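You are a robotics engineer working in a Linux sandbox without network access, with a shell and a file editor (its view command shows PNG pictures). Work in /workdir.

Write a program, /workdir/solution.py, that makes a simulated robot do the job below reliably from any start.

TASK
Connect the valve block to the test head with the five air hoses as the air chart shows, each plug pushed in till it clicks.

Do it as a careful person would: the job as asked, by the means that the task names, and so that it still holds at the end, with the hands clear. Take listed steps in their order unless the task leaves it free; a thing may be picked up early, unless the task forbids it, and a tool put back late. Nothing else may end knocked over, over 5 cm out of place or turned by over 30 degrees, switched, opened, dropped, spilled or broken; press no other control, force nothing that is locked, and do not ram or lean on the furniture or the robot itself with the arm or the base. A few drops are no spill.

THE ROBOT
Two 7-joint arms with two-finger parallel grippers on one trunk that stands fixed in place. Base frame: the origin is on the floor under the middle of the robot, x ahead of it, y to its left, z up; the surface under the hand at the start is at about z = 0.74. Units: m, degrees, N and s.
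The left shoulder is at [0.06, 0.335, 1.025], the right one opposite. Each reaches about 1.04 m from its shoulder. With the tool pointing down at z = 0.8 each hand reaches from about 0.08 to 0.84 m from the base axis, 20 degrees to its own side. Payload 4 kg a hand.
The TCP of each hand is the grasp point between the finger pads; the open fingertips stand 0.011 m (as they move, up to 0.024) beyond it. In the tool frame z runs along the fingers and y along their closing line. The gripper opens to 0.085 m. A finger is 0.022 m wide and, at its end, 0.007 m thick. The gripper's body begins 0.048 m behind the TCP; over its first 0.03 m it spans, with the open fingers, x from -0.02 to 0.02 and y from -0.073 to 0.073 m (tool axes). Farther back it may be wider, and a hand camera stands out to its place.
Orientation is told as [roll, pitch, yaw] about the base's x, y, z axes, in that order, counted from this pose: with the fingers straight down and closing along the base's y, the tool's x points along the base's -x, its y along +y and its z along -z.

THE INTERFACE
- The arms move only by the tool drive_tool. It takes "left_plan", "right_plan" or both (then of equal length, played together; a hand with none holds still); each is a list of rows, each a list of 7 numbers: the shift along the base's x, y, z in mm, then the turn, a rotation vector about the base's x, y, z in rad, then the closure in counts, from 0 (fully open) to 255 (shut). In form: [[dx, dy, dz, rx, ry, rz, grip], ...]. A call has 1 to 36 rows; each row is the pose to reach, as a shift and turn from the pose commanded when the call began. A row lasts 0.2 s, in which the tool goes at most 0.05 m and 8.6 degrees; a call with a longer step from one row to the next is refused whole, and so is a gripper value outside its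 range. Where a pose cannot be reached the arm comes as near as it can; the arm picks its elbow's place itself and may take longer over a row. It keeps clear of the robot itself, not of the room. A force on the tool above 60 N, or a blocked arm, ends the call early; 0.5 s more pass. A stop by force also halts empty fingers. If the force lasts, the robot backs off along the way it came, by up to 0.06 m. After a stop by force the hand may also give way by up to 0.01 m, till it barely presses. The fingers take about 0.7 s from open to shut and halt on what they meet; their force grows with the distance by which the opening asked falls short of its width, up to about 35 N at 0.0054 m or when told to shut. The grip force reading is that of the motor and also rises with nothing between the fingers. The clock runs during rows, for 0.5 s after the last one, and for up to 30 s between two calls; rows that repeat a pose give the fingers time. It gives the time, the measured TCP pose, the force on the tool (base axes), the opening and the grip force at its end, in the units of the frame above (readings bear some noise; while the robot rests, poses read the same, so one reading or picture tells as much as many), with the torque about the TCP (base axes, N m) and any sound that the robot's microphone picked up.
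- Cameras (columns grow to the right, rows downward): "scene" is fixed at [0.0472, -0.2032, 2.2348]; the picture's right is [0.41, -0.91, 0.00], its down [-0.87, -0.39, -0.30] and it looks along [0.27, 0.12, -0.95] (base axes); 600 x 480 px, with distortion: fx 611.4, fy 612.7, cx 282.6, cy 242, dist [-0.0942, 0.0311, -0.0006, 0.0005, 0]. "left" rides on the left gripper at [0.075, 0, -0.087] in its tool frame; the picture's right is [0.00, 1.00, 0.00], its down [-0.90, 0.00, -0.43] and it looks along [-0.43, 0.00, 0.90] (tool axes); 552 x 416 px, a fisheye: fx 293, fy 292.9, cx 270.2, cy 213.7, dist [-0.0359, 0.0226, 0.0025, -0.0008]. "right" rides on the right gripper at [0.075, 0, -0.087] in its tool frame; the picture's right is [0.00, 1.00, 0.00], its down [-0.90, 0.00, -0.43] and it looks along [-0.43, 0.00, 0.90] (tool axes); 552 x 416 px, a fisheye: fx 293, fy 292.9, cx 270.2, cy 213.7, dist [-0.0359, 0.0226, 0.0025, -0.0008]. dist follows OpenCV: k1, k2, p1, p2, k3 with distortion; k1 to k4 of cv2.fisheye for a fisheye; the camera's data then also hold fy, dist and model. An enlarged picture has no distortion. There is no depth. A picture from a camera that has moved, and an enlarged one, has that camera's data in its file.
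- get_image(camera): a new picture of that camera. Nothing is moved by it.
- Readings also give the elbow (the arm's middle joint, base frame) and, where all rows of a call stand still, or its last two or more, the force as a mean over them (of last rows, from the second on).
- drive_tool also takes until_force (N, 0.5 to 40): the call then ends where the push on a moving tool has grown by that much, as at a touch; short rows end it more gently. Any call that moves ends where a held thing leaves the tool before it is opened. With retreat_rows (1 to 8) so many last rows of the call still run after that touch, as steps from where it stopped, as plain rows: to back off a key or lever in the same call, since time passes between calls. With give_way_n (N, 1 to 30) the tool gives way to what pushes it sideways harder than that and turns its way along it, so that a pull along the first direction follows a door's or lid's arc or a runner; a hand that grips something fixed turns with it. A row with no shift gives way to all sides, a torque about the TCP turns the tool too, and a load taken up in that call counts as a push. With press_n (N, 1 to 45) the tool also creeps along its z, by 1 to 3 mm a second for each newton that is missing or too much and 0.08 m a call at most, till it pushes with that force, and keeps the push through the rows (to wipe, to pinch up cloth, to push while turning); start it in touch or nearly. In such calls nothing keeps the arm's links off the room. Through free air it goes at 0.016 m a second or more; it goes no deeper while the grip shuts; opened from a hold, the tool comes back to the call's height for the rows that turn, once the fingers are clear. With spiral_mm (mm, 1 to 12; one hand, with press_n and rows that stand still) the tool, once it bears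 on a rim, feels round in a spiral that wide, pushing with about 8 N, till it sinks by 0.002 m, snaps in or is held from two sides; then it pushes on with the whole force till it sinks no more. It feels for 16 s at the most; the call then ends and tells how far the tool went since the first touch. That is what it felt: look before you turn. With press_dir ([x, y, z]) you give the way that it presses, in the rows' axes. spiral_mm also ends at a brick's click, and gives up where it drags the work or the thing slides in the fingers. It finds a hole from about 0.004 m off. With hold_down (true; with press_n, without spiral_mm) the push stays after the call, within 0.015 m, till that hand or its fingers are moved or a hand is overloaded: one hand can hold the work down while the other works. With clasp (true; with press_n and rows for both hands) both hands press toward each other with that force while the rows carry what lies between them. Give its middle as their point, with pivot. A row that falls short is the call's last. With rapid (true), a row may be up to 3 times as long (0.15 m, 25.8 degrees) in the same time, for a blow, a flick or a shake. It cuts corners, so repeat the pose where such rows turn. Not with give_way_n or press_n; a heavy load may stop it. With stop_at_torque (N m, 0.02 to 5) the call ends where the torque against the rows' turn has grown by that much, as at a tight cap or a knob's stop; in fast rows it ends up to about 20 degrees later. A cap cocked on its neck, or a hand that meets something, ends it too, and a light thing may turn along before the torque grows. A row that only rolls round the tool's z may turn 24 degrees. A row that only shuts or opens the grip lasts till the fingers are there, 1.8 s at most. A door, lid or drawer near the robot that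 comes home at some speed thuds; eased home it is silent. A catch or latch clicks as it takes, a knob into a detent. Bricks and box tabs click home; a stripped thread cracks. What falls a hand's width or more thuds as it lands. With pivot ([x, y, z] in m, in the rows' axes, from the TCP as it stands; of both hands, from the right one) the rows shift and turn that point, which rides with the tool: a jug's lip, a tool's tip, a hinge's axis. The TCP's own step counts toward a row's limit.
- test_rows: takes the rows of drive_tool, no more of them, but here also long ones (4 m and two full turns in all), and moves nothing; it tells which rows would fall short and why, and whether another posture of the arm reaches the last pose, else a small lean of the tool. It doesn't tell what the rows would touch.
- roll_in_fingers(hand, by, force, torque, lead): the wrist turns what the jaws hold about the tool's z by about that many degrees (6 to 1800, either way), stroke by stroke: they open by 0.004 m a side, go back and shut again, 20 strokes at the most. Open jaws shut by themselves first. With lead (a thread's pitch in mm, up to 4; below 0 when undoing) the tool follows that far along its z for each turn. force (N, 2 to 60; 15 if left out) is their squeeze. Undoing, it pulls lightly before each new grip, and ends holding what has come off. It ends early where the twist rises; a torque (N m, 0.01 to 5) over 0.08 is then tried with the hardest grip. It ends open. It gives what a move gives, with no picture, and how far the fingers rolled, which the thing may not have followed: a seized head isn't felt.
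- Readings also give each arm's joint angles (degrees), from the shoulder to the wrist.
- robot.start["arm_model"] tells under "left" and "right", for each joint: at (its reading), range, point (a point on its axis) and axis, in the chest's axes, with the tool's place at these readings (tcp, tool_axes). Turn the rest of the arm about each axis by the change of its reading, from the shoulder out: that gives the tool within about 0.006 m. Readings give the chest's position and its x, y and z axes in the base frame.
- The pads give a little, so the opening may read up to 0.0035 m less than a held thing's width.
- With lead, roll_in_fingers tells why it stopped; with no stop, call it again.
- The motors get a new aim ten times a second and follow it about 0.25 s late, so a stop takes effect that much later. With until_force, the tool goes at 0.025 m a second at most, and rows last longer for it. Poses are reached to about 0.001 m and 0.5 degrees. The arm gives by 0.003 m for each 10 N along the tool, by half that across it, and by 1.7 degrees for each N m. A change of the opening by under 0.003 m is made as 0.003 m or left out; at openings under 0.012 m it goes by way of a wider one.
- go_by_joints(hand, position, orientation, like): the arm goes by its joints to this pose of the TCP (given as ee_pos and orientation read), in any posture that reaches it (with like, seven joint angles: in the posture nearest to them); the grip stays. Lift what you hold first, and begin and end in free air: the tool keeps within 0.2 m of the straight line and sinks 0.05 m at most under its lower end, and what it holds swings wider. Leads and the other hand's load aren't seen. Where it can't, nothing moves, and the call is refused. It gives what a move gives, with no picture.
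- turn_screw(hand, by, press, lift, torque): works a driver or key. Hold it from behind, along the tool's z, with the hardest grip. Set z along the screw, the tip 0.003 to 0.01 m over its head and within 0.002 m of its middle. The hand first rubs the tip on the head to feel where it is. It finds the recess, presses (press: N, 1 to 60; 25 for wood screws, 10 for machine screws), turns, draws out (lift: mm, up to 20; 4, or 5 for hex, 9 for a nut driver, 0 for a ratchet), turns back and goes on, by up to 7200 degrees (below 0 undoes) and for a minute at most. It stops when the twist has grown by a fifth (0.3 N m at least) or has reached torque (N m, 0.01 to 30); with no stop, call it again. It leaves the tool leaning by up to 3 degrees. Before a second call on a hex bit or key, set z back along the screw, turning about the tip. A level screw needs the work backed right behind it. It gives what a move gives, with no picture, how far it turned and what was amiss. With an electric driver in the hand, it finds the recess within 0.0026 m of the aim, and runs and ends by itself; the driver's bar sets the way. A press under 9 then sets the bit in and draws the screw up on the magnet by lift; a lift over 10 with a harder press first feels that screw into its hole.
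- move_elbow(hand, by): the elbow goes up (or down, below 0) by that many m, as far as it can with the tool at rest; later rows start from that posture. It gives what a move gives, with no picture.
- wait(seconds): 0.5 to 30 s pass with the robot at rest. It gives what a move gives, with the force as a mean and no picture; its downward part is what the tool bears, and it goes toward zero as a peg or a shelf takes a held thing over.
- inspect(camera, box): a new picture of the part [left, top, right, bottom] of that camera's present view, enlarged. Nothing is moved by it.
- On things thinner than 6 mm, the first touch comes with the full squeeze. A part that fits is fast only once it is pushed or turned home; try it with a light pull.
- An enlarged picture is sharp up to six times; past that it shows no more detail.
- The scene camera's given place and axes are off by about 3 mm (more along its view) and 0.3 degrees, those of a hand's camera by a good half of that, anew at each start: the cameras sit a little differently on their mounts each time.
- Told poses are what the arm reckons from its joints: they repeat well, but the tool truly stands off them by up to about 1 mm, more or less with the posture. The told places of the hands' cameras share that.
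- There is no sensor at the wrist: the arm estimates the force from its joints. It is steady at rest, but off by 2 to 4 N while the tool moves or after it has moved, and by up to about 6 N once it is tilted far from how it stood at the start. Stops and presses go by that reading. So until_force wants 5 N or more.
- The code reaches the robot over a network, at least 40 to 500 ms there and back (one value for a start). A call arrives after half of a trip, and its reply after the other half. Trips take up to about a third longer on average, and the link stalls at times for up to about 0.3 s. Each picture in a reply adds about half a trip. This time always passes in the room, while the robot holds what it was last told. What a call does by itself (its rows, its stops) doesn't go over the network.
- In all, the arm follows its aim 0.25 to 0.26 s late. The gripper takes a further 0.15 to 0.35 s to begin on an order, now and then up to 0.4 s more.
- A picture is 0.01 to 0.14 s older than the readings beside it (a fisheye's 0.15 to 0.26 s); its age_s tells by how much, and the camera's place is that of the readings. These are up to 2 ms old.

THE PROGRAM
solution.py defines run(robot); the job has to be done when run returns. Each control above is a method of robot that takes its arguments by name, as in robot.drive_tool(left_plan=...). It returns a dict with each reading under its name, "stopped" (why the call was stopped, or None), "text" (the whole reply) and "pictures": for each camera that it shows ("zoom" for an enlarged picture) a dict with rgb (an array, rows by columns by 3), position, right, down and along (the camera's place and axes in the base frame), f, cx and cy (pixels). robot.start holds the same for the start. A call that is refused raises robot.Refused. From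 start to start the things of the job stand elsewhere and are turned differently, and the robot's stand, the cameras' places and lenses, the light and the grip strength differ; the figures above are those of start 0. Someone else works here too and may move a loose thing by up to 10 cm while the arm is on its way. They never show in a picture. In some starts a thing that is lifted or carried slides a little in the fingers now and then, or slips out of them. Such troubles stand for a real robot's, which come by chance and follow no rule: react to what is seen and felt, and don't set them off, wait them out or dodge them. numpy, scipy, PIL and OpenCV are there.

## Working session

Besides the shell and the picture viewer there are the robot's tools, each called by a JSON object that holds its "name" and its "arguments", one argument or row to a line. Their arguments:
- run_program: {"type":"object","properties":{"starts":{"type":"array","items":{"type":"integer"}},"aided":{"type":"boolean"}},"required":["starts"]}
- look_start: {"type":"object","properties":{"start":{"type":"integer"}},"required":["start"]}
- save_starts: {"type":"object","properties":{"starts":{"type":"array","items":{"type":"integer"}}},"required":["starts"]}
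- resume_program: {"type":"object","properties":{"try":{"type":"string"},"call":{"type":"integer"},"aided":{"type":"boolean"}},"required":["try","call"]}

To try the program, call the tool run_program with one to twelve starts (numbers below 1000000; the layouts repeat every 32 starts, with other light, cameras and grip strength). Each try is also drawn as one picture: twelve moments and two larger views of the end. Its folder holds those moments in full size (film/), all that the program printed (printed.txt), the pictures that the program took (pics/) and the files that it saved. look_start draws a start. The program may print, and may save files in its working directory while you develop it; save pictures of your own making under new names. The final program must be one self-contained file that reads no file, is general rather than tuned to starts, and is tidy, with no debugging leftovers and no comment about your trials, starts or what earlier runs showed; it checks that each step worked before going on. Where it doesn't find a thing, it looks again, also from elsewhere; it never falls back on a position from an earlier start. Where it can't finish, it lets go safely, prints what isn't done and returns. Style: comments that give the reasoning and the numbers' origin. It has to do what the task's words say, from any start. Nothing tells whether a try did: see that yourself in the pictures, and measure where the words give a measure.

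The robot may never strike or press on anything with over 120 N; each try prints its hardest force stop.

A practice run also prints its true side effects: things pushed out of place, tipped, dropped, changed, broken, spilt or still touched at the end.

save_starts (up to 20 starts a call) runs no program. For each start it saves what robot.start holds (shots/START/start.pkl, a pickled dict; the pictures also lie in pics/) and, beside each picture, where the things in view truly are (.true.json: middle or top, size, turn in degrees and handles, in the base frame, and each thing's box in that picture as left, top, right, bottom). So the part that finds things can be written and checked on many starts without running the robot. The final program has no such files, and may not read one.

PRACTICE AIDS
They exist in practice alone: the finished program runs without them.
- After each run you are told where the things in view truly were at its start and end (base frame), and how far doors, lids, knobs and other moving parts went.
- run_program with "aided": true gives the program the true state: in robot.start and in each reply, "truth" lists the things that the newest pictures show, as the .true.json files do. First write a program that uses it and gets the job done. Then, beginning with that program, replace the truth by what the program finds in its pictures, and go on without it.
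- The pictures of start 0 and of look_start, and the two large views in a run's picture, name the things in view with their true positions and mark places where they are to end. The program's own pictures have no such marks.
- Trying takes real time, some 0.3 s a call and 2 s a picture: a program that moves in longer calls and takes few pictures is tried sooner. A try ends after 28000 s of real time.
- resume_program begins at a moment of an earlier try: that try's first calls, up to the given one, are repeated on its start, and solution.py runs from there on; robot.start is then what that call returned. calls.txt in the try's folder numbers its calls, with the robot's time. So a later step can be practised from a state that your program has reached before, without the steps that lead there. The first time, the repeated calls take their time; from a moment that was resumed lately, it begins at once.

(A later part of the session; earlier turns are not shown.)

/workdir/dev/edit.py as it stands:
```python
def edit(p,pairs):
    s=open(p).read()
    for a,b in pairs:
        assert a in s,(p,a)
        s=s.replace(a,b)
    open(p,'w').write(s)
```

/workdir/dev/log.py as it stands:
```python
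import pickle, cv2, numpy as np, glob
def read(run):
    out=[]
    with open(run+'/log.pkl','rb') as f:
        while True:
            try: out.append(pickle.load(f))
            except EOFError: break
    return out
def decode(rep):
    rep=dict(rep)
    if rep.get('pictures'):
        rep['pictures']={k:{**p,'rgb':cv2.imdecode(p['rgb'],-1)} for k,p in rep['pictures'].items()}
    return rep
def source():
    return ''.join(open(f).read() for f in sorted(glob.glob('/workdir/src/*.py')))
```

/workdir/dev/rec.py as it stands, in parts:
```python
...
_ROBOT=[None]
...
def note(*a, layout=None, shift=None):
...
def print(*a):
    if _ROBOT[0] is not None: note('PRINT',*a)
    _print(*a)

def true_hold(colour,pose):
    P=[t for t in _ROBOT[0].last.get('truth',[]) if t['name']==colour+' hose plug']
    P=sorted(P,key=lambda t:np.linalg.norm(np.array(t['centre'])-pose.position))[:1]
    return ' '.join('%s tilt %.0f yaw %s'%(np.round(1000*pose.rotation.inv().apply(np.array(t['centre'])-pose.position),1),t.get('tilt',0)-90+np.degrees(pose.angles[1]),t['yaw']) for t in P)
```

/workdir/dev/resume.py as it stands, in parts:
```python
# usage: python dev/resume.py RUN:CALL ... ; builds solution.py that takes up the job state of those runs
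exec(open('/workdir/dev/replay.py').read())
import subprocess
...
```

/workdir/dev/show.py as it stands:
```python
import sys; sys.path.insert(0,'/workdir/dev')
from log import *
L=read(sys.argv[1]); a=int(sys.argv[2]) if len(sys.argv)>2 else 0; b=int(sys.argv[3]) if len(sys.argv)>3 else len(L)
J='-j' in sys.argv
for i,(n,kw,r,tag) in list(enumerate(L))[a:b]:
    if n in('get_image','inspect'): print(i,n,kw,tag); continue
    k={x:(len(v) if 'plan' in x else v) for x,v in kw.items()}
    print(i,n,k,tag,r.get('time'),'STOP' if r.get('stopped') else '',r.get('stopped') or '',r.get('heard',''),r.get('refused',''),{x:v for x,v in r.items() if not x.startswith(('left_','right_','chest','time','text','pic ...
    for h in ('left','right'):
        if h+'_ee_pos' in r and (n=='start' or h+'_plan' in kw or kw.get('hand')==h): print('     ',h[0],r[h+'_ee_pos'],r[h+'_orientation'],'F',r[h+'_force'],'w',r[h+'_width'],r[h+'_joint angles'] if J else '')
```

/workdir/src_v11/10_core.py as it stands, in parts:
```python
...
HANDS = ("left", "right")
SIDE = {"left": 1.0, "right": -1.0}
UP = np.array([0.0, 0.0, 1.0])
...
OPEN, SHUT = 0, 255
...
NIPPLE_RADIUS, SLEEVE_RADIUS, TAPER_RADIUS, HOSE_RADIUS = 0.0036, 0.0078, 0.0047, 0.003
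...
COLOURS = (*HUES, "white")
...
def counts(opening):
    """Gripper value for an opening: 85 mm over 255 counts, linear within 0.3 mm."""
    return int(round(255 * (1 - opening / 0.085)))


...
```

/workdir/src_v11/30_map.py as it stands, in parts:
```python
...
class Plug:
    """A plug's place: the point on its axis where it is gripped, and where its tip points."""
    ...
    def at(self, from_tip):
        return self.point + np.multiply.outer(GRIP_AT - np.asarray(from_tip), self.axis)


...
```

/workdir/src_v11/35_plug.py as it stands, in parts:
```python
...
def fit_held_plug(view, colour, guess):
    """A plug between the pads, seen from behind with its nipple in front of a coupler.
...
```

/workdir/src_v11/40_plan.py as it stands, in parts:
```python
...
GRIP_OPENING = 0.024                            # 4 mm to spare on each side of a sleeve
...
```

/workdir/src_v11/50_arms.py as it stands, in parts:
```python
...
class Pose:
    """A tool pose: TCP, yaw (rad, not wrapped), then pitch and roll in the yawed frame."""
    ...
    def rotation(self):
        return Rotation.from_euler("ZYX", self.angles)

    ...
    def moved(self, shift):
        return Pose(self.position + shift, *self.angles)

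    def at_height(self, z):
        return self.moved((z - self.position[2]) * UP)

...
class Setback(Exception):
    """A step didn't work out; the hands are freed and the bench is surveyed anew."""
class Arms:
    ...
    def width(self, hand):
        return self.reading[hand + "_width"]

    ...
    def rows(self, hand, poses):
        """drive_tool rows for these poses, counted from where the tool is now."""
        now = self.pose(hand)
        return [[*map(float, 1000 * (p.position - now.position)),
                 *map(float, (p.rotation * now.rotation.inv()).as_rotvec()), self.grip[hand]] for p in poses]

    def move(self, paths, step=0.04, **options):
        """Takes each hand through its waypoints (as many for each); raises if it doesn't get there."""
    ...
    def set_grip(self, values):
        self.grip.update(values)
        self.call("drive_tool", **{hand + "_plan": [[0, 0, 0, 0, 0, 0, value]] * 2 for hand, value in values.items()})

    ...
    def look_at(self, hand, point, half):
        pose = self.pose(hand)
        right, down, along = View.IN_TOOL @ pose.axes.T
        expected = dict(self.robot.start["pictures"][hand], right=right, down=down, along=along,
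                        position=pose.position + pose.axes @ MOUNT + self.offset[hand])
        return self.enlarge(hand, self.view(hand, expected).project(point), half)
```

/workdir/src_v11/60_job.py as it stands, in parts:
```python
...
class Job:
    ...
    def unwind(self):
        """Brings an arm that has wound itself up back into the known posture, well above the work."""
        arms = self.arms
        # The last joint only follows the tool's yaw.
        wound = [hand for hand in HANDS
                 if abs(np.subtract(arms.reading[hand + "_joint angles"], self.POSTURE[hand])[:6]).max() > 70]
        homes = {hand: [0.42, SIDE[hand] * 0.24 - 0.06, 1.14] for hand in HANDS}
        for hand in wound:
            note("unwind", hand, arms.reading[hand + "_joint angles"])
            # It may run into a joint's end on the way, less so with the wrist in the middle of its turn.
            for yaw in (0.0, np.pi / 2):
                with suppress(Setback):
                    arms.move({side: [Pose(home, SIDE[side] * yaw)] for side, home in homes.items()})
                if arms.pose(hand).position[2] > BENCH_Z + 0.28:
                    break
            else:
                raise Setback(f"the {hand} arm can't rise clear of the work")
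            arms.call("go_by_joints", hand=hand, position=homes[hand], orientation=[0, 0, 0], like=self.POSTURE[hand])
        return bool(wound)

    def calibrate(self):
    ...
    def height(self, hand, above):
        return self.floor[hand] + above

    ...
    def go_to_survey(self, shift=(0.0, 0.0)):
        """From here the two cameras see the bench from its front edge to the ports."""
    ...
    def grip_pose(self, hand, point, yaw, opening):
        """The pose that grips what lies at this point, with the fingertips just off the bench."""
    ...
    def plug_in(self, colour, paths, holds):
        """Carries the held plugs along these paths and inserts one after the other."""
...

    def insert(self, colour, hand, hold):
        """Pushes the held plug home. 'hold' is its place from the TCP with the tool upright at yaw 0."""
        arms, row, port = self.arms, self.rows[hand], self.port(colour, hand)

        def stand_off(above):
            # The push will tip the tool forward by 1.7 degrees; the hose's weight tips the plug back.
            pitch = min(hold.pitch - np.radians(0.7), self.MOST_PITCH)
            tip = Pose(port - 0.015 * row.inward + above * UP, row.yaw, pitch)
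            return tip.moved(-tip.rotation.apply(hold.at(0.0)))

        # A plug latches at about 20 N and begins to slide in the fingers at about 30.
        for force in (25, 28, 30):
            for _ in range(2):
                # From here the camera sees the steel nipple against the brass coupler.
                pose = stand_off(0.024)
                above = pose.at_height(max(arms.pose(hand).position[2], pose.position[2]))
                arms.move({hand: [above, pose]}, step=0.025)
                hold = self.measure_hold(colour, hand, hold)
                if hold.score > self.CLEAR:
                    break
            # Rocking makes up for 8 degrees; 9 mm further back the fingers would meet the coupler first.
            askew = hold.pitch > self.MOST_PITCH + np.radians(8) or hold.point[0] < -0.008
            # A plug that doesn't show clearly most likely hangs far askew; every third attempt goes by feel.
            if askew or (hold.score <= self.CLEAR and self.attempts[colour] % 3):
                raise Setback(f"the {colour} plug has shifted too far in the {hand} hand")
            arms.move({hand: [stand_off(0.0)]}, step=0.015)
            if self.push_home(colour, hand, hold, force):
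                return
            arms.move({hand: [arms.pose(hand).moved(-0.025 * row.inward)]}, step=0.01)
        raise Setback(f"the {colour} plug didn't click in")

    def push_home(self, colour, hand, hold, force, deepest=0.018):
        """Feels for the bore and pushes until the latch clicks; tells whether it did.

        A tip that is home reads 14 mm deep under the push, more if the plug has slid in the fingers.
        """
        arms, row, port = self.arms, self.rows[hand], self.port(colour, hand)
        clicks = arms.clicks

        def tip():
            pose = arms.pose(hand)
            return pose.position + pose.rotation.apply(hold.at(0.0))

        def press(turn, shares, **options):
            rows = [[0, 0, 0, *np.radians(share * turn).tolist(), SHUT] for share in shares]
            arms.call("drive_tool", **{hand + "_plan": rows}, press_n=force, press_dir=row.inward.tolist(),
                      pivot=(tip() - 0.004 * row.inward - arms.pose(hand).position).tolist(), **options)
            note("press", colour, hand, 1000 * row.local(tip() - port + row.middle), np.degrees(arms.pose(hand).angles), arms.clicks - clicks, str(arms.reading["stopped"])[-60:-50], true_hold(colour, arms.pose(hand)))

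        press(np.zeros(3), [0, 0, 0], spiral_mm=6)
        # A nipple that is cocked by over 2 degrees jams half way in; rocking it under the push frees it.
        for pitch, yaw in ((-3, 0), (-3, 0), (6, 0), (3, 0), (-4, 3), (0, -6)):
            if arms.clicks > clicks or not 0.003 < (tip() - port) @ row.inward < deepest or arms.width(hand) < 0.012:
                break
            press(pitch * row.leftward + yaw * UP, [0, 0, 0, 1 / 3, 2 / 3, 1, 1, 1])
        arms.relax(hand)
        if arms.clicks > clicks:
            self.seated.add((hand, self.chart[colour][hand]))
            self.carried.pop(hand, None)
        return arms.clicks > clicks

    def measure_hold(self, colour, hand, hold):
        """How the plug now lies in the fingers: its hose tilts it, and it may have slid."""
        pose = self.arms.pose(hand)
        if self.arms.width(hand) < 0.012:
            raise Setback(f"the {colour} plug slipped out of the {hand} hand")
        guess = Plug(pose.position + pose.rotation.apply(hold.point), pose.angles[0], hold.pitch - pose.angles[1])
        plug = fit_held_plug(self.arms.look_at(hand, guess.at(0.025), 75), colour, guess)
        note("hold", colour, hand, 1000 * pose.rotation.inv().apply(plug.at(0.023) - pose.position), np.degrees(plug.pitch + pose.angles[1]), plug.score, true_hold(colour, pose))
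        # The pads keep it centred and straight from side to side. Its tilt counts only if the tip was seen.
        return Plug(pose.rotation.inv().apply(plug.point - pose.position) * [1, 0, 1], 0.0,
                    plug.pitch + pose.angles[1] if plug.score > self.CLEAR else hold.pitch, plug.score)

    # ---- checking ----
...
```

```bash
cd /workdir && cat > /tmp/e.py <<'EOF'
import sys; sys.path.insert(0,'/workdir/dev')
from edit import edit
edit('/workdir/src/60_job.py',[
('''    def insert(self, colour, hand, hold):
        """Pushes the held plug home. 'hold' is its place from the TCP with the tool upright at yaw 0."""
        arms, row, port = self.arms, self.rows[hand], self.port(colour, hand)

        def stand_off(above):
            # The push will tip the tool forward by 1.7 degrees; the hose's weight tips the plug back.
            pitch = min(hold.pitch - np.radians(0.7), self.MOST_PITCH)
            tip = Pose(port - 0.015 * row.inward + above * UP, row.yaw, pitch)
            return tip.moved(-tip.rotation.apply(hold.at(0.0)))

        # A plug latches at about 20 N and begins to slide in the fingers at about 30.
        for force in (25, 28, 30):
            for _ in range(2):
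                # From here the camera sees the steel nipple against the brass coupler.
                pose = stand_off(0.024)
                above = pose.at_height(max(arms.pose(hand).position[2], pose.position[2]))
                arms.move({hand: [above, pose]}, step=0.025)
                hold = self.measure_hold(colour, hand, hold)
                if hold.score > self.CLEAR:
                    break
            # Rocking makes up for 8 degrees; 9 mm further back the fingers would meet the coupler first.
            askew = hold.pitch > self.MOST_PITCH + np.radians(8) or hold.point[0] < -0.008
            # A plug that doesn't show clearly most likely hangs far askew; every third attempt goes by feel.
            if askew or (hold.score <= self.CLEAR and self.attempts[colour] % 3):
                raise Setback(f"the {colour} plug has shifted too far in the {hand} hand")
            arms.move({hand: [stand_off(0.0)]}, step=0.015)
            if self.push_home(colour, hand, hold, force):
                return
            arms.move({hand: [arms.pose(hand).moved(-0.025 * row.inward)]}, step=0.01)
        raise Setback(f"the {colour} plug didn't click in")
''','''    def stand_off(self, colour, hand, hold, above):
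        """The pose that has the held plug's tip 15 mm before its port, and this far above it."""
        row = self.rows[hand]
        # The push will tip the tool forward by 1.7 degrees; the hose's weight tips the plug back.
        pitch = min(hold.pitch - np.radians(0.7), self.MOST_PITCH)
        tip = Pose(self.port(colour, hand) - 0.015 * row.inward + above * UP, row.yaw, pitch)
        return tip.moved(-tip.rotation.apply(hold.at(0.0)))

    def insert(self, colour, hand, hold):
        """Pushes the held plug home. 'hold' is its place from the TCP with the tool upright at yaw 0."""
        arms = self.arms
        # A plug latches at about 20 N and begins to slide in the fingers at about 30.
        for force in (25, 28, 30):
            for again in range(3):
                if again:
                    hold = self.regrip(colour, hand, hold)
                hold = self.measure_hold(colour, hand, hold)
                # Rocking makes up for a few degrees; 9 mm further back the fingers would meet the coupler first.
                askew = hold.pitch > self.MOST_PITCH + np.radians(3) or hold.point[0] < -0.008
                # A plug that doesn't show clearly most likely hangs far askew.
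                if hold.score > self.CLEAR and not askew:
                    break
            if askew:
                raise Setback(f"the {colour} plug has shifted too far in the {hand} hand")
            arms.move({hand: [self.stand_off(colour, hand, hold, 0.0)]}, step=0.015)
            if self.push_home(colour, hand, hold, force):
                return
            arms.move({hand: [arms.pose(hand).moved(-0.025 * self.rows[hand].inward)]}, step=0.01)
        raise Setback(f"the {colour} plug didn't click in")

    def regrip(self, colour, hand, hold):
        """Lets a plug that has swivelled in the fingers drop level on the bench before its port."""
        arms, row = self.arms, self.rows[hand]
        # Here the gripper is behind the seated plugs, and their hoses don't yet cross its lane.
        down = self.grip_pose(hand, self.port(colour, hand) - 0.075 * row.inward, row.yaw, GRIP_OPENING)
        above = down.at_height(self.height(hand, self.CARRY))
        arms.move({hand: [above.at_height(arms.pose(hand).position[2]), down.moved(0.03 * UP)]}, step=0.015)
        arms.move({hand: [down]}, step=0.005, until_force=10)
        note("down", colour, hand, arms.width(hand), true_hold(colour, arms.pose(hand), hand))
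        # The fingers open so little that they keep it in line against the hose's spring.
        arms.set_grip({hand: counts(2 * SLEEVE_RADIUS + 0.004)})
        note("open", colour, hand, arms.width(hand), true_hold(colour, arms.pose(hand), hand))
        arms.set_grip({hand: SHUT})
        note("shut", colour, hand, arms.width(hand), true_hold(colour, arms.pose(hand), hand))
        arms.move({hand: [above]}, step=0.02, until_force=8)
        return Plug([0, 0, self.height(hand, SLEEVE_RADIUS) - down.position[2]], 0.0)
'''),
('''        pose = self.arms.pose(hand)
        if self.arms.width(hand) < 0.012:
            raise Setback(f"the {colour} plug slipped out of the {hand} hand")
        guess = Plug(pose.position + pose.rotation.apply(hold.point), pose.angles[0], hold.pitch - pose.angles[1])
        plug = fit_held_plug(self.arms.look_at(hand, guess.at(0.025), 75), colour, guess)
        note("hold", colour, hand, 1000 * pose.rotation.inv().apply(plug.at(0.023) - pose.position), np.degrees(plug.pitch + pose.angles[1]), plug.score, true_hold(colour, pose))
        # The pads keep it centred and straight from side to side. Its tilt counts only if the tip was seen.
        return Plug(pose.rotation.inv().apply(plug.point - pose.position) * [1, 0, 1], 0.0,
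                    plug.pitch + pose.angles[1] if plug.score > self.CLEAR else hold.pitch, plug.score)
''','''        arms = self.arms
        for _ in range(2):
            # From here the camera sees the steel nipple against the brass coupler.
            pose = self.stand_off(colour, hand, hold, 0.024)
            arms.move({hand: [pose.at_height(max(arms.pose(hand).position[2], pose.position[2])), pose]}, step=0.025)
            if arms.width(hand) < 0.012:
                raise Setback(f"the {colour} plug slipped out of the {hand} hand")
            pose = arms.pose(hand)
            guess = Plug(pose.position + pose.rotation.apply(hold.point), pose.angles[0], hold.pitch - pose.angles[1])
            plug = fit_held_plug(arms.look_at(hand, guess.at(0.025), 75), colour, guess)
            note("hold", colour, hand, 1000 * pose.rotation.inv().apply(plug.at(0.023) - pose.position), np.degrees(plug.pitch + pose.angles[1]), plug.score, true_hold(colour, pose))
            # The pads keep it centred and straight from side to side. Its tilt counts only if the tip was seen.
            hold = Plug(pose.rotation.inv().apply(plug.point - pose.position) * [1, 0, 1], 0.0,
                        plug.pitch + pose.angles[1] if plug.score > self.CLEAR else hold.pitch, plug.score)
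            if hold.score > self.CLEAR:
                break
        return hold
'''),
])
edit('/workdir/dev/rec.py',[("def true_hold(colour,pose):\n","def true_hold(colour,pose,hand=None):\n    if hand: _ROBOT[0].get_image(camera=hand)\n")])
EOF
python3 /tmp/e.py && cat > dev/hook_insert.py <<'EOF'

_do=Job.do
def do(self):
    a=self.arms
    held=[h for h in HANDS if 0.013<a.width(h)<0.018]
    for h in HANDS: a.grip[h]=SHUT if h in held else counts(GRIP_OPENING)
    def near(h): return min(COLOURS,key=lambda c:abs(self.port(c,h)[1]-a.pose(h).position[1]))
    colour=near(held[0])
    print('hook',held,colour)
    paths={}
    for h in held:
        p=a.pose(h); r=Pose([self.port(colour,h)[0]-0.075,p.position[1],self.height(h,self.CARRY)],0)
        paths[h]=[r]; self.carried[h]=[Pose([self.middle[0]-0.17,self.middle[1]+SIDE[h]*0.25,self.height(h,0.03)],SIDE[h]*1.5),r]
    self.attempts[colour]+=1
    try:
        self.plug_in(colour,paths,{h:Plug([0,0,-0.017],0.0) for h in held})
    except Setback as t: print('SETBACK',t)
    self.go_to_survey()
Job.do=do
EOF
python3 dev/resume.py 065_start388:103 045_start135:174 052_start203:140 054_start239:113 061_start249:74 065_start346:55 052_start145:218 dev/hook_insert.py; for r in 065_start388:103 045_start135:174 052_start203:140 054_start239:113 061_start249:74 065_start346:55 052_start145:218; do d=${r%:*}; c=${r#*:}; echo $d; grep -n "" runs/$d/calls.txt | sed -n "$((c-1)),$((c+2))p" | cut -c1-120; done
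```

```text
{'065_start388:103': [('left', 1), ('left', 3), ('left', 4), ('right', 2), ('right', 3)], '045_start135:174': [('left', 0), ('left', 1), ('left', 2), ('left', 3), ('right', 0), ('right', 1), ('right', 4)], '052_start203:140': [('left', 1), ('left', 3), ('right', 3), ('right', 4)], '054_start239:113': [('left', 1), ('left', 2), ('right', 0), ('right', 3)], '061_start249:74': [('left', 1), ('right', 3)], '065_start346:55': [('left', 1)], '052_start145:218': [('left', 0), ('left', 1), ('left', 3), ('right', 1), ('right', 3), ('right', 4)]}
065_start388
102:102 254.0 s drive_tool
103:103 255.7 s drive_tool
104:104 256.1 s inspect
105:105 258.0 s drive_tool
045_start135
173:173 388.7 s drive_tool
174:174 390.3 s drive_tool
175:175 390.5 s inspect
176:176 392.5 s drive_tool
052_start203
139:139 317.2 s drive_tool
140:140 318.6 s drive_tool
141:141 318.6 s inspect
142:142 320.3 s drive_tool
054_start239
112:112 263.7 s drive_tool
113:113 265.1 s drive_tool
114:114 265.2 s inspect
115:115 266.9 s drive_tool
061_start249
73:73 173.5 s drive_tool
74:74 175.0 s drive_tool
75:75 175.1 s inspect
76:76 176.8 s drive_tool
065_start346
54:54 127.0 s drive_tool
55:55 128.5 s drive_tool
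56:56 128.6 s inspect
57:57 130.4 s drive_tool
052_start145
217:217 481.9 s drive_tool
218:218 483.4 s drive_tool
219:219 483.5 s inspect
220:220 485.3 s drive_tool
```

{"name": "resume_program", "arguments": {
  "try": "065_start388",
  "call": 103,
  "aided": true
}}

```text
start 388: the program ran to its end; ended at 270 s after 10 calls; force stops 0; side effects: none; picture: runs/066_start388/film.png
truly, at the start (base frame, m): blue air hose middle [0.372, 0.007, 0.744]; blue hose plug middle [0.375, 0.291, 0.748], turned -179.0 degrees; blue hose plug middle [0.329, -0.272, 0.748], turned -20.0 degrees; red air hose middle [0.396, -0.111, 0.744]; red hose plug middle [0.403, 0.174, 0.748], turned 178.0 degrees; red hose plug middle [0.388, -0.396, 0.748], turned -2.0 degrees; green air hose middle [0.559, -0.012, 0.744]; green hose plug middle [0.546, 0.272, 0.748], turned -177.0 degrees; green hose plug middle [0.572, -0.297, 0.748], turned 3.0 degrees; yellow air hose middle [0.621, -0.151, 0.744]; yellow hose plug middle [0.608, 0.134, 0.748], turned -177.0 degrees; yellow hose plug middle [0.634, -0.435, 0.748], turned 3.0 degrees; white air hose middle [0.455, 0.019, 0.744]; white hose plug middle [0.473, 0.304, 0.748], turned 176.0 degrees; white hose plug middle [0.437, -0.265, 0.748], turned -4.0 degrees
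truly, at the end (base frame, m): blue air hose middle [0.372, 0.007, 0.744]; blue hose plug middle [0.375, 0.291, 0.748], turned -179.0 degrees; blue hose plug middle [0.329, -0.272, 0.748], turned -20.0 degrees; red air hose middle [0.395, -0.111, 0.744]; red hose plug middle [0.403, 0.174, 0.748], turned 178.0 degrees; red hose plug middle [0.387, -0.396, 0.748], turned -1.0 degrees; green air hose middle [0.479, -0.134, 0.768]; green hose plug middle [0.62, -0.042, 0.792], turned 90.0 degrees; green hose plug middle [0.62, -0.23, 0.792], turned 90.0 degrees; yellow air hose middle [0.497, -0.1, 0.765]; yellow hose plug middle [0.62, 0.066, 0.792], turned 90.0 degrees; yellow hose plug middle [0.62, -0.266, 0.792], turned 90.0 degrees; white air hose middle [0.456, -0.16, 0.761]; white hose plug middle [0.62, -0.006, 0.792], turned 90.0 degrees; white hose plug middle [0.488, -0.408, 0.749], turned 31.0 degrees; air chart middle [0.823, 0.208, 0.873], turned -72.0 degrees
hook ['right'] white
SETBACK stopped in row 8 (right hand): the force on the tool changed by as much as was asked; the commanded pose now lies on the row's line, as far along as the tool got
Not done: the red hose's left plug, the red hose's right plug, the blue hose's left plug, the blue hose's right plug, the white hose's right plug
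cpu 0.8
```

{"name": "resume_program", "arguments": {
  "try": "065_start346",
  "call": 55,
  "aided": true
}}

```text
start 346: the program ran to its end; ended at 138 s after 8 calls; force stops 0; side effects: none; picture: runs/067_start346/film.png
truly, at the start (base frame, m): blue air hose middle [0.402, 0.016, 0.744]; blue hose plug middle [0.435, 0.299, 0.748], turned 173.0 degrees; blue hose plug middle [0.37, -0.267, 0.748], turned -7.0 degrees; red air hose middle [0.517, 0.048, 0.744]; red hose plug middle [0.522, 0.333, 0.748], turned -178.0 degrees; red hose plug middle [0.516, -0.237, 0.748], turned -1.0 degrees; green air hose middle [0.528, 0.043, 0.746]; green hose plug middle [0.474, 0.322, 0.748], turned -171.0 degrees; green hose plug middle [0.586, -0.236, 0.748], turned 12.0 degrees; yellow air hose middle [0.574, -0.152, 0.744]; yellow hose plug middle [0.57, 0.132, 0.748], turned -174.0 degrees; yellow hose plug middle [0.562, -0.437, 0.748], turned -3.0 degrees; white air hose middle [0.6, -0.002, 0.744]; white hose plug middle [0.588, 0.283, 0.748], turned -177.0 degrees; white hose plug middle [0.612, -0.287, 0.748], turned 2.0 degrees; air chart middle [0.82, 0.224, 0.873], turned -70.0 degrees
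truly, at the end (base frame, m): blue air hose middle [0.402, 0.016, 0.744]; blue hose plug middle [0.435, 0.299, 0.748], turned 173.0 degrees; blue hose plug middle [0.369, -0.267, 0.748], turned -7.0 degrees; red air hose middle [0.516, 0.044, 0.744]; red hose plug middle [0.523, 0.329, 0.748], turned 178.0 degrees; red hose plug middle [0.52, -0.241, 0.748], turned 3.0 degrees; green air hose middle [0.461, -0.02, 0.746]; green hose plug middle [0.49, 0.262, 0.748], turned 167.0 degrees; green hose plug middle [0.463, -0.304, 0.748], turned 1.0 degrees; yellow air hose middle [0.494, -0.066, 0.758]; yellow hose plug middle [0.62, 0.116, 0.792], turned 90.0 degrees; yellow hose plug middle [0.575, -0.3, 0.749], turned 46.0 degrees; white air hose middle [0.519, -0.006, 0.748]; white hose plug middle [0.597, 0.264, 0.748], turned -6.0 degrees; white hose plug middle [0.391, -0.259, 0.748], turned 151.0 degrees; air chart middle [0.82, 0.224, 0.873], turned -70.0 degrees
hook ['right'] yellow
SETBACK stopped in row 7 (right hand): the force on the tool changed by as much as was asked; the commanded pose now lies on the row's line, as far along as the tool got
Not done: the red hose's left plug, the red hose's right plug, the yellow hose's right plug, the blue hose's left plug, the blue hose's right plug, the white hose's left plug, the white hose's right plug, the green hose's left plug, the green hose's right plug
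cpu 0.5
```

{"name": "resume_program", "arguments": {
  "try": "061_start249",
  "call": 74,
  "aided": true
}}

```text
start 249: the program ran to its end; ended at 187 s after 10 calls; force stops 0; side effects: none; picture: runs/068_start249/film.png
truly, at the start (base frame, m): blue air hose middle [0.319, -0.196, 0.744]; blue hose plug middle [0.333, 0.089, 0.748], turned 177.0 degrees; blue hose plug middle [0.305, -0.48, 0.748], turned -3.0 degrees; red air hose middle [0.501, -0.276, 0.745]; red hose plug middle [0.529, 0.007, 0.748], turned 168.0 degrees; red hose plug middle [0.485, -0.56, 0.748], turned -3.0 degrees; green air hose middle [0.383, -0.122, 0.744]; green hose plug middle [0.38, 0.163, 0.748], turned -179.0 degrees; green hose plug middle [0.385, -0.407, 0.748], turned 1.0 degrees; yellow air hose middle [0.553, -0.065, 0.747]; yellow hose plug middle [0.53, 0.214, 0.748], turned -164.0 degrees; yellow hose plug middle [0.516, -0.346, 0.748], turned -10.0 degrees; white air hose middle [0.547, -0.171, 0.744]; white hose plug middle [0.5, 0.108, 0.748], turned -178.0 degrees; white hose plug middle [0.577, -0.452, 0.748], turned -3.0 degrees
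truly, at the end (base frame, m): blue air hose middle [0.319, -0.196, 0.744]; blue hose plug middle [0.333, 0.089, 0.748], turned 177.0 degrees; blue hose plug middle [0.305, -0.48, 0.748], turned -3.0 degrees; red air hose middle [0.451, -0.229, 0.744]; red hose plug middle [0.446, 0.054, 0.748], turned 172.0 degrees; red hose plug middle [0.488, -0.511, 0.748], turned 8.0 degrees; green air hose middle [0.363, -0.127, 0.744]; green hose plug middle [0.378, 0.157, 0.748], turned 174.0 degrees; green hose plug middle [0.383, -0.41, 0.748], turned 11.0 degrees; yellow air hose middle [0.446, -0.15, 0.766]; yellow hose plug middle [0.57, 0.016, 0.792], turned 88.0 degrees; yellow hose plug middle [0.57, -0.316, 0.792], turned 89.0 degrees; white air hose middle [0.403, -0.187, 0.749]; white hose plug middle [0.485, 0.049, 0.749], turned 139.0 degrees; white hose plug middle [0.516, -0.412, 0.748], turned 48.0 degrees; air chart middle [0.729, 0.2, 0.873], turned -74.0 degrees
hook ['left', 'right'] white
SETBACK stopped in row 7 (left hand): the force on the tool changed by as much as was asked; the commanded pose now lies on the row's line, as far along as the tool got
Not done: the red hose's left plug, the red hose's right plug, the blue hose's left plug, the blue hose's right plug, the white hose's left plug, the white hose's right plug, the green hose's left plug, the green hose's right plug
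cpu 0.8
```

```bash
cd /workdir && for r in 066_start388 067_start346 068_start249; do echo == $r; cat runs/$r/notes.txt; python3 dev/show.py runs/$r 2>&1 | sed 's/{"left joints.*//; s/{"right joints.*//' | cut -c1-220; done
```

```text
== 066_start388
[2] PRINT hook ['right'] white
[4] hold white right [ 11.2   0.5 -16.9] 9.56 0.06264592 [  9.7  -0.8 -13.5] tilt 30 yaw 103.0
[6] hold white right [ 11.    0.4 -16.7] 9.38 0.082077965 [  9.6  -0.9 -13.1] tilt 30 yaw 103.0
[8] PRINT SETBACK stopped in row 8 (right hand): the force on the tool changed by as much as was asked; the commanded pose now lies on the row's line, as far along as the tool got
[10] PRINT Not done: the red hose's left plug, the red hose's right plug, the blue hose's left plug, the blue hose's right plug, the white hose's right plug
[10] PRINT cpu 0.8
0 start {}  255.7     
      l [0.5887, 0.0742, 0.9197] [0.4, 1.7, -0.2] F [-1.1, -0.3, -1.1] w 0.0244 
      r [0.5809, -0.3003, 0.8327] [-0.1, -0.7, -0.1] F [2.5, -1.3, 2.7] w 0.0161 
1 get_image {'camera': 'left'} 
2 get_image {'camera': 'right'} 
3 drive_tool {'right_plan': 3}  258.4     
      r [0.5801, -0.3002, 0.8324] [-0.1, -0.7, -0.1] F [3.2, -1.8, 2.5] w 0.0161 
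4 inspect {'camera': 'right', 'box': [192, 204, 342, 354]} 
5 drive_tool {'right_plan': 3}  260.8     
      r [0.5802, -0.3001, 0.833] [-0.1, -0.7, -0.1] F [3.0, -2.1, 1.4] w 0.0161 
6 inspect {'camera': 'right', 'box': [192, 203, 342, 353]} 
7 drive_tool {'right_plan': 6}  263.8     
      r [0.5536, -0.2998, 0.7951] [0.2, 0.0, -0.2] F [2.1, 1.1, -0.3] w 0.0161 
8 drive_tool {'right_plan': 8, 'until_force': 10}  266.4 STOP stopped in row 8 (right hand): the force on the tool changed by as much as was asked; the commanded pose now lies on the row's line, as far along as the tool 
      r [0.5557, -0.3002, 0.7703] [0.2, 0.0, -0.2] F [0.2, 0.7, 1.6] w 0.0161 
9 drive_tool {'right_plan': 4}  268.1     
      r [0.5554, -0.3002, 0.8885] [0.2, -0.1, -0.2] F [0.1, 0.6, -1.5] w 0.0161 
10 drive_tool {'left_plan': 6, 'right_plan': 6}  270.2     
      l [0.4783, 0.1309, 1.0395] [0.0, 0.1, -0.3] F [-1.4, 0.3, 0.3] w 0.0851 
      r [0.4788, -0.329, 1.0396] [0.1, -0.1, -0.1] F [1.7, 2.6, -1.0] w 0.0851 
== 067_start346
[2] PRINT hook ['right'] yellow
[4] hold yellow right [  7.5  -0.1 -12.7] 18.2 0.32432586 [  9.2   0.4 -16. ] tilt 25 yaw 95.0
[6] PRINT SETBACK stopped in row 7 (right hand): the force on the tool changed by as much as was asked; the commanded pose now lies on the row's line, as far along as the tool got
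[8] PRINT Not done: the red hose's left plug, the red hose's right plug, the yellow hose's right plug, the blue hose's left plug, the blue hose's right plug, the white hose's left plug, the white hose's right plug, the green hose's left plug, the green hose's right plug
[8] PRINT cpu 0.5
0 start {}  128.5     
      l [0.5897, 0.1955, 0.92] [-0.1, 1.2, -0.1] F [-0.6, -0.9, 0.3] w 0.0246 
      r [0.5806, -0.2164, 0.8332] [0.1, -0.7, -0.1] F [-0.9, -0.8, -0.5] w 0.0164 
1 get_image {'camera': 'left'} 
2 get_image {'camera': 'right'} 
3 drive_tool {'right_plan': 3}  130.2     
      r [0.5806, -0.2164, 0.8329] [0.1, -0.7, -0.1] F [-0.9, -0.8, -0.5] w 0.0164 
4 inspect {'camera': 'right', 'box': [194, 207, 344, 357]} 
5 drive_tool {'right_plan': 6}  132.6     
      r [0.5541, -0.2156, 0.7954] [-0.4, 0.0, -0.6] F [-0.7, -1.6, 0.1] w 0.0164 
6 drive_tool {'right_plan': 7, 'until_force': 10}  134.8 STOP stopped in row 7 (right hand): the force on the tool changed by as much as was asked; the commanded pose now lies on the row's line, as far along as the tool 
      r [0.5544, -0.2161, 0.771] [0.1, 0.2, -0.1] F [-0.9, 0.3, 4.0] w 0.0164 
7 drive_tool {'right_plan': 4}  136.2     
      r [0.5542, -0.2158, 0.8891] [0.1, 0.0, -0.1] F [-0.9, -0.7, -1.4] w 0.0164 
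8 drive_tool {'left_plan': 6, 'right_plan': 6}  138.1   thud  
      l [0.4791, 0.1797, 1.0399] [-0.2, 0.0, -0.1] F [-1.2, -0.9, 0.4] w 0.085 
      r [0.4792, -0.2806, 1.0407] [-0.1, 0.3, -0.2] F [-0.6, -0.4, -0.6] w 0.0846 
== 068_start249
[2] PRINT hook ['left', 'right'] white
[4] hold white left [ 14.3   0.7 -21.6] 3.75 0.081171505 [ 12.7   0.2 -18.8] tilt 28 yaw 91.0
[6] hold white left [ 14.3   0.5 -22.1] 4.12 0.16212484 [ 13.6   0.3 -19.1] tilt 28 yaw 91.0
[8] PRINT SETBACK stopped in row 7 (left hand): the force on the tool changed by as much as was asked; the commanded pose now lies on the row's line, as far along as the tool got
[10] PRINT Not done: the red hose's left plug, the red hose's right plug, the blue hose's left plug, the blue hose's right plug, the white hose's left plug, the white hose's right plug, the green hose's left plug, the green hose's right plug
[10] PRINT cpu 0.8
0 start {}  175.0     
      l [0.5306, -0.0567, 0.8345] [0.3, -0.4, -0.2] F [-0.4, -0.1, 0.1] w 0.016 
      r [0.5053, -0.3523, 0.8505] [-0.2, 0.0, 0.0] F [-0.3, -1.4, 0.0] w 0.0156 
1 get_image {'camera': 'left'} 
2 get_image {'camera': 'right'} 
3 drive_tool {'left_plan': 3}  176.7     
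      l [0.5309, -0.0553, 0.8336] [0.1, -1.1, 0.3] F [-0.8, 0.0, 0.5] w 0.016 
4 inspect {'camera': 'left', 'box': [196, 206, 346, 356]} 
5 drive_tool {'left_plan': 3}  178.6     
      l [0.5262, -0.0562, 0.8389] [-0.2, -0.7, -0.2] F [-0.6, 0.3, 0.5] w 0.016 
6 inspect {'camera': 'left', 'box': [196, 205, 346, 355]} 
7 drive_tool {'left_plan': 6}  181.0     
      l [0.5045, -0.0559, 0.7962] [0.1, 0.2, 0.3] F [-0.9, 0.6, 1.2] w 0.016 
8 drive_tool {'left_plan': 7, 'until_force': 10}  183.2 STOP stopped in row 7 (left hand): the force on the tool changed by as much as was asked; the commanded pose now lies on the row's line, as far along as the tool go
      l [0.5053, -0.0562, 0.7736] [-0.5, -0.1, -0.1] F [-0.7, -0.8, 3.1] w 0.016 
9 drive_tool {'left_plan': 4, 'right_plan': 4}  184.7     
      l [0.5056, -0.0567, 0.891] [-0.5, -0.2, -0.1] F [0.8, 0.0, -0.1] w 0.016 
      r [0.5047, -0.3522, 0.8896] [-0.2, 0.0, 0.1] F [-0.6, -0.5, -1.4] w 0.0156 
10 drive_tool {'left_plan': 7, 'right_plan': 7}  186.9   thud  
      l [0.429, 0.08, 1.0414] [-0.1, 0.2, -0.1] F [-0.3, -0.2, 1.3] w 0.0852 
      r [0.4297, -0.3802, 1.0407] [-0.2, 0.1, 0.1] F [-1.0, -1.7, 0.7] w 0.0852 
```

```bash
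cd /workdir && cat > /tmp/e.py <<'EOF'
import sys; sys.path.insert(0,'/workdir/dev')
from edit import edit
edit('/workdir/src/60_job.py',[
('''        arms.move({hand: [down]}, step=0.005, until_force=10)
        note("down", colour, hand, arms.width(hand), true_hold(colour, arms.pose(hand), hand))
        # The fingers open so little that they keep it in line against the hose's spring.
        arms.set_grip({hand: counts(2 * SLEEVE_RADIUS + 0.004)})
        note("open", colour, hand, arms.width(hand), true_hold(colour, arms.pose(hand), hand))
        arms.set_grip({hand: SHUT})
        note("shut", colour, hand, arms.width(hand), true_hold(colour, arms.pose(hand), hand))
''','''        # Its low end touches first. The fingers then open so little that they keep it in line.
        for grip in (counts(2 * SLEEVE_RADIUS + 0.004), SHUT):
            with suppress(Setback):
                arms.move({hand: [down]}, step=0.005, until_force=8)
            note("down", colour, hand, arms.width(hand), 1000 * (arms.pose(hand).position - down.position), true_hold(colour, arms.pose(hand), hand))
            arms.set_grip({hand: grip})
            note("grip", colour, hand, arms.width(hand), true_hold(colour, arms.pose(hand), hand))
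'''),
])
EOF
python3 /tmp/e.py; python3 dev/resume.py 065_start388:103 045_start135:174 052_start203:140 054_start239:113 061_start249:74 065_start346:55 052_start145:218 dev/hook_insert.py >/dev/null
```

```text
(no output)
```

{"name": "resume_program", "arguments": {
  "try": "065_start388",
  "call": 103,
  "aided": true
}}

```text
start 388: the program ran to its end; ended at 292 s after 23 calls; force stops 0; side effects: none; picture: runs/069_start388/film.png
truly, at the start (base frame, m): blue air hose middle [0.372, 0.007, 0.744]; blue hose plug middle [0.375, 0.291, 0.748], turned -179.0 degrees; blue hose plug middle [0.329, -0.272, 0.748], turned -20.0 degrees; red air hose middle [0.396, -0.111, 0.744]; red hose plug middle [0.403, 0.174, 0.748], turned 178.0 degrees; red hose plug middle [0.388, -0.396, 0.748], turned -2.0 degrees; green air hose middle [0.559, -0.012, 0.744]; green hose plug middle [0.546, 0.272, 0.748], turned -177.0 degrees; green hose plug middle [0.572, -0.297, 0.748], turned 3.0 degrees; yellow air hose middle [0.621, -0.151, 0.744]; yellow hose plug middle [0.608, 0.134, 0.748], turned -177.0 degrees; yellow hose plug middle [0.634, -0.435, 0.748], turned 3.0 degrees; white air hose middle [0.455, 0.019, 0.744]; white hose plug middle [0.473, 0.304, 0.748], turned 176.0 degrees; white hose plug middle [0.437, -0.265, 0.748], turned -4.0 degrees
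truly, at the end (base frame, m): blue air hose middle [0.372, 0.007, 0.744]; blue hose plug middle [0.375, 0.291, 0.748], turned -179.0 degrees; blue hose plug middle [0.329, -0.272, 0.748], turned -20.0 degrees; red air hose middle [0.395, -0.111, 0.744]; red hose plug middle [0.404, 0.174, 0.748], turned 179.0 degrees; red hose plug middle [0.388, -0.396, 0.748], turned -2.0 degrees; green air hose middle [0.479, -0.134, 0.767]; green hose plug middle [0.62, -0.042, 0.792], turned 90.0 degrees; green hose plug middle [0.62, -0.23, 0.792], turned 90.0 degrees; yellow air hose middle [0.497, -0.101, 0.765]; yellow hose plug middle [0.62, 0.066, 0.792], turned 90.0 degrees; yellow hose plug middle [0.62, -0.266, 0.792], turned 90.0 degrees; white air hose middle [0.488, -0.151, 0.773]; white hose plug middle [0.62, -0.006, 0.792], turned 90.0 degrees; white hose plug middle [0.62, -0.302, 0.792], turned 90.0 degrees; air chart middle [0.823, 0.208, 0.873], turned -72.0 degrees
hook ['right'] white
Not done: the red hose's left plug, the red hose's right plug, the blue hose's left plug, the blue hose's right plug
cpu 1.3
```

{"name": "resume_program", "arguments": {
  "try": "065_start346",
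  "call": 55,
  "aided": true
}}

```text
start 346: the program ran to its end; ended at 172 s after 33 calls; force stops 0; side effects: none; picture: runs/070_start346/film.png
truly, at the start (base frame, m): blue air hose middle [0.402, 0.016, 0.744]; blue hose plug middle [0.435, 0.299, 0.748], turned 173.0 degrees; blue hose plug middle [0.37, -0.267, 0.748], turned -7.0 degrees; red air hose middle [0.517, 0.048, 0.744]; red hose plug middle [0.522, 0.333, 0.748], turned -178.0 degrees; red hose plug middle [0.516, -0.237, 0.748], turned -1.0 degrees; green air hose middle [0.528, 0.043, 0.746]; green hose plug middle [0.474, 0.322, 0.748], turned -171.0 degrees; green hose plug middle [0.586, -0.236, 0.748], turned 12.0 degrees; yellow air hose middle [0.574, -0.152, 0.744]; yellow hose plug middle [0.57, 0.132, 0.748], turned -174.0 degrees; yellow hose plug middle [0.562, -0.437, 0.748], turned -3.0 degrees; white air hose middle [0.6, -0.002, 0.744]; white hose plug middle [0.588, 0.283, 0.748], turned -177.0 degrees; white hose plug middle [0.612, -0.287, 0.748], turned 2.0 degrees; air chart middle [0.82, 0.224, 0.873], turned -70.0 degrees
truly, at the end (base frame, m): blue air hose middle [0.402, 0.016, 0.744]; blue hose plug middle [0.435, 0.299, 0.748], turned 173.0 degrees; blue hose plug middle [0.369, -0.267, 0.748], turned -7.0 degrees; red air hose middle [0.515, 0.045, 0.744]; red hose plug middle [0.523, 0.33, 0.748], turned 178.0 degrees; red hose plug middle [0.509, -0.239, 0.748], turned -1.0 degrees; green air hose middle [0.456, -0.017, 0.746]; green hose plug middle [0.491, 0.263, 0.748], turned 164.0 degrees; green hose plug middle [0.464, -0.301, 0.748], turned 5.0 degrees; yellow air hose middle [0.497, -0.052, 0.764]; yellow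 hose plug middle [0.62, 0.116, 0.792], turned 90.0 degrees; yellow hose plug middle [0.62, -0.216, 0.792], turned 89.0 degrees; white air hose middle [0.528, -0.008, 0.749]; white hose plug middle [0.596, 0.263, 0.748], turned -3.0 degrees; white hose plug middle [0.393, -0.254, 0.748], turned 149.0 degrees; air chart middle [0.82, 0.224, 0.873], turned -70.0 degrees
hook ['right'] yellow
Not done: the red hose's left plug, the red hose's right plug, the blue hose's left plug, the blue hose's right plug, the white hose's left plug, the white hose's right plug, the green hose's left plug, the green hose's right plug
cpu 1.4
```

{"name": "resume_program", "arguments": {
  "try": "061_start249",
  "call": 74,
  "aided": true
}}

```text
start 249: the program ran to its end; ended at 226 s after 33 calls; force stops 0; side effects: none; picture: runs/071_start249/film.png
truly, at the start (base frame, m): blue air hose middle [0.319, -0.196, 0.744]; blue hose plug middle [0.333, 0.089, 0.748], turned 177.0 degrees; blue hose plug middle [0.305, -0.48, 0.748], turned -3.0 degrees; red air hose middle [0.501, -0.276, 0.745]; red hose plug middle [0.529, 0.007, 0.748], turned 168.0 degrees; red hose plug middle [0.485, -0.56, 0.748], turned -3.0 degrees; green air hose middle [0.383, -0.122, 0.744]; green hose plug middle [0.38, 0.163, 0.748], turned -179.0 degrees; green hose plug middle [0.385, -0.407, 0.748], turned 1.0 degrees; yellow air hose middle [0.553, -0.065, 0.747]; yellow hose plug middle [0.53, 0.214, 0.748], turned -164.0 degrees; yellow hose plug middle [0.516, -0.346, 0.748], turned -10.0 degrees; white air hose middle [0.547, -0.171, 0.744]; white hose plug middle [0.5, 0.108, 0.748], turned -178.0 degrees; white hose plug middle [0.577, -0.452, 0.748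], turned -3.0 degrees
truly, at the end (base frame, m): blue air hose middle [0.319, -0.196, 0.744]; blue hose plug middle [0.333, 0.089, 0.748], turned 177.0 degrees; blue hose plug middle [0.305, -0.48, 0.748], turned -3.0 degrees; red air hose middle [0.451, -0.229, 0.744]; red hose plug middle [0.447, 0.054, 0.748], turned 171.0 degrees; red hose plug middle [0.488, -0.511, 0.748], turned 8.0 degrees; green air hose middle [0.362, -0.127, 0.744]; green hose plug middle [0.376, 0.157, 0.748], turned 175.0 degrees; green hose plug middle [0.381, -0.41, 0.748], turned 11.0 degrees; yellow air hose middle [0.446, -0.151, 0.767]; yellow hose plug middle [0.57, 0.016, 0.792], turned 90.0 degrees; yellow hose plug middle [0.57, -0.316, 0.792], turned 90.0 degrees; white air hose middle [0.44, -0.202, 0.766]; white hose plug middle [0.57, -0.056, 0.792], turned 89.0 degrees; white hose plug middle [0.57, -0.352, 0.792], turned 90.0 degrees; air chart middle [0.729, 0.2, 0.873], turned -74.0 degrees
hook ['left', 'right'] white
Not done: the red hose's left plug, the red hose's right plug, the blue hose's left plug, the blue hose's right plug, the green hose's left plug, the green hose's right plug
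cpu 1.8
```

```bash
cd /workdir && for r in $(ls runs | tail -3); do echo == $r; cut -c1-200 runs/$r/notes.txt; done
```

```text
== 069_start388
[2] PRINT hook ['right'] white
[4] hold white right [ 10.7   0.3 -17.9] 2.81 0.13752377 [  9.5  -0.8 -13.4] tilt 30 yaw 103.0
[6] hold white right [ 11.    0.2 -18.2] 4.31 0.11110107 [  9.4  -1.  -13.4] tilt 30 yaw 103.0
[9] down white right 0.0161 [0.6 0.3 5.4] [ 10.1  -1.2 -13.2] tilt 30 yaw 103.0
[11] grip white right 0.02 [ 16.3  -3.3 -20.1] tilt 1 yaw 77.0
[13] down white right 0.02 [ 0.1 -0.   0.6] [ 16.6  -3.9 -16.4] tilt 2 yaw 76.0
[15] grip white right 0.0165 [ 19.1  -1.2 -15.6] tilt 1 yaw 88.0
[18] hold white right [ 17.9   0.3 -17.1] 6.94 0.30692956 [ 19.   -1.5 -16.4] tilt 1 yaw 88.0
[20] press white right [13.  -0.5 -1.3] [-0.3  7.9  0.1] 1 d from two [ 18.3  -1.3 -14.6] tilt 6 yaw 90.0
[23] PRINT Not done: the red hose's left plug, the red hose's right plug, the blue hose's left plug, the blue hose's right plug
[23] PRINT cpu 1.3
== 070_start346
[2] PRINT hook ['right'] yellow
[4] hold yellow right [  7.5   0.1 -12.4] 17.6 0.34179074 [  9.2   0.4 -16. ] tilt 25 yaw 95.0
[7] down yellow right 0.0164 [0.5 0.7 5.9] [  9.3   0.4 -15.3] tilt 25 yaw 94.0
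[9] grip yellow right 0.0199 [ 12.1  -1.5 -21.1] tilt -6 yaw 88.0
[11] down yellow right 0.0199 [-0.5  0.4 -0.3] [ 13.2  -1.3 -16.2] tilt -6 yaw 88.0
[13] grip yellow right 0.0156 [ 13.2   0.8 -16.2] tilt -6 yaw 90.0
[16] hold yellow right [ 13.2  -0.2 -16.6] 25.1 0.23313339 [ 12.7   0.  -17.9] tilt 28 yaw 89.0
[19] down yellow right 0.016 [1.6 0.1 7.6] [ 13.2   0.1 -18.1] tilt 24 yaw 90.0
[21] grip yellow right 0.0195 [ 17.4  -1.8 -23. ] tilt -5 yaw 87.0
[23] down yellow right 0.0195 [-0.1 -0.1  0.6] [ 18.9  -1.7 -17. ] tilt -5 yaw 87.0
[25] grip yellow right 0.016 [ 18.6   0.4 -17.3] tilt -5 yaw 89.0
[28] hold yellow right [ 21.1  -0.1 -20. ] -3.56 0.50591457 [ 18.4   0.7 -17. ] tilt -5 yaw 89.0
[30] press yellow right [16.   0.1 -2.7] [-0.1 -3.   0. ] 1 d from two [ 18.8   0.2 -17.7] tilt -4 yaw 89.0
[33] PRINT Not done: the red hose's left plug, the red hose's right plug, the blue hose's left plug, the blue hose's right plug, the white hose's left plug, the white hose's right plug, the green hose
[33] PRINT cpu 1.4
== 071_start249
[2] PRINT hook ['left', 'right'] white
[4] hold white left [ 14.4   0.4 -18.9] 16.5 0.049029745 [ 12.9   0.2 -18.8] tilt 28 yaw 91.0
[6] hold white left [ 14.3   0.3 -22. ] 2.44 0.11175214 [ 12.6   0.4 -18.7] tilt 28 yaw 91.0
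[9] down white left 0.016 [ 1.1 -0.5  7.6] [ 13.6   0.4 -19.1] tilt 24 yaw 90.0
[11] grip white left 0.02 [ 16.4   2.2 -24.1] tilt -4 yaw 98.0
[13] down white left 0.02 [-0.3  0.2  0.3] [ 18.    2.7 -17.9] tilt -3 yaw 99.0
[15] grip white left 0.0164 [ 18.9   0.9 -18.1] tilt -3 yaw 92.0
[18] hold white left [ 16.2   0.8 -16.8] 4.5 0.4341634 [ 19.    0.5 -18.1] tilt -3 yaw 92.0
[20] press white left [ 5.7 -0.8  0.7] [-0.4  5.4  0.3] 0 d from two [ 18.5   0.4 -17.9] tilt 1 yaw 90.0
[21] press white left [12.2 -1.2 -2.6] [-0.5  4.8  0.9] 1  [ 17.8   0.8 -16.5] tilt 7 yaw 91.0
[28] hold white right [ 10.2  -0.  -18.3] 3.94 0.37555462 [  9.9   0.3 -16.6] tilt 3 yaw 90.0
[30] press white right [14.7  0.5 -1.1] [0.4 4.3 0. ] 1 d from two [  8.6   0.2 -17.5] tilt 3 yaw 90.0
[33] PRINT Not done: the red hose's left plug, the red hose's right plug, the blue hose's left plug, the blue hose's right plug, the green hose's left plug, the green hose's right plug
[33] PRINT cpu 1.8
```

```bash
cd /workdir && python3 - <<'EOF'
import re
s=open('src/60_job.py').read()
a=s.index('    def regrip(self'); b=s.index('    def push_home(self')
s=s[:a]+'''    def regrip(self, colour, hand, hold):
        """Lets a plug that has swivelled in the fingers drop level on the bench before its port."""
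        arms, row = self.arms, self.rows[hand]
        # Here the gripper is behind the seated plugs, and their hoses don't yet cross its lane.
        down = self.grip_pose(hand, self.port(colour, hand) - 0.08 * row.inward, row.yaw, GRIP_OPENING)
        above = down.at_height(arms.pose(hand).position[2])
        arms.move({hand: [above, down.moved(0.03 * UP)]}, step=0.015)
        # Its low end touches first. Between barely open fingers it stays in line, and drops 5 mm ahead.
        ahead = down.moved(min(hold.point[0] + 0.005, 0.012) * row.inward)
        for pose, grip in ((down, counts(2 * SLEEVE_RADIUS + 0.004)), (ahead, SHUT)):
            with suppress(Setback):
                arms.move({hand: [pose]}, step=0.005, until_force=8)
            note("down", colour, hand, arms.width(hand), 1000 * (arms.pose(hand).position - down.position), true_hold(colour, arms.pose(hand), hand))
            arms.set_grip({hand: grip})
            note("grip", colour, hand, arms.width(hand), true_hold(colour, arms.pose(hand), hand))
        arms.move({hand: [above]}, step=0.02, until_force=8)
        return Plug([0, 0, self.height(hand, SLEEVE_RADIUS) - down.position[2]], 0.0)

'''+s[b:]
open('src/60_job.py','w').write(s)
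EOF
python3 dev/resume.py 065_start388:103 045_start135:174 052_start203:140 054_start239:113 061_start249:74 065_start346:55 052_start145:218 dev/hook_insert.py >/dev/null
```

```text
(no output)
```

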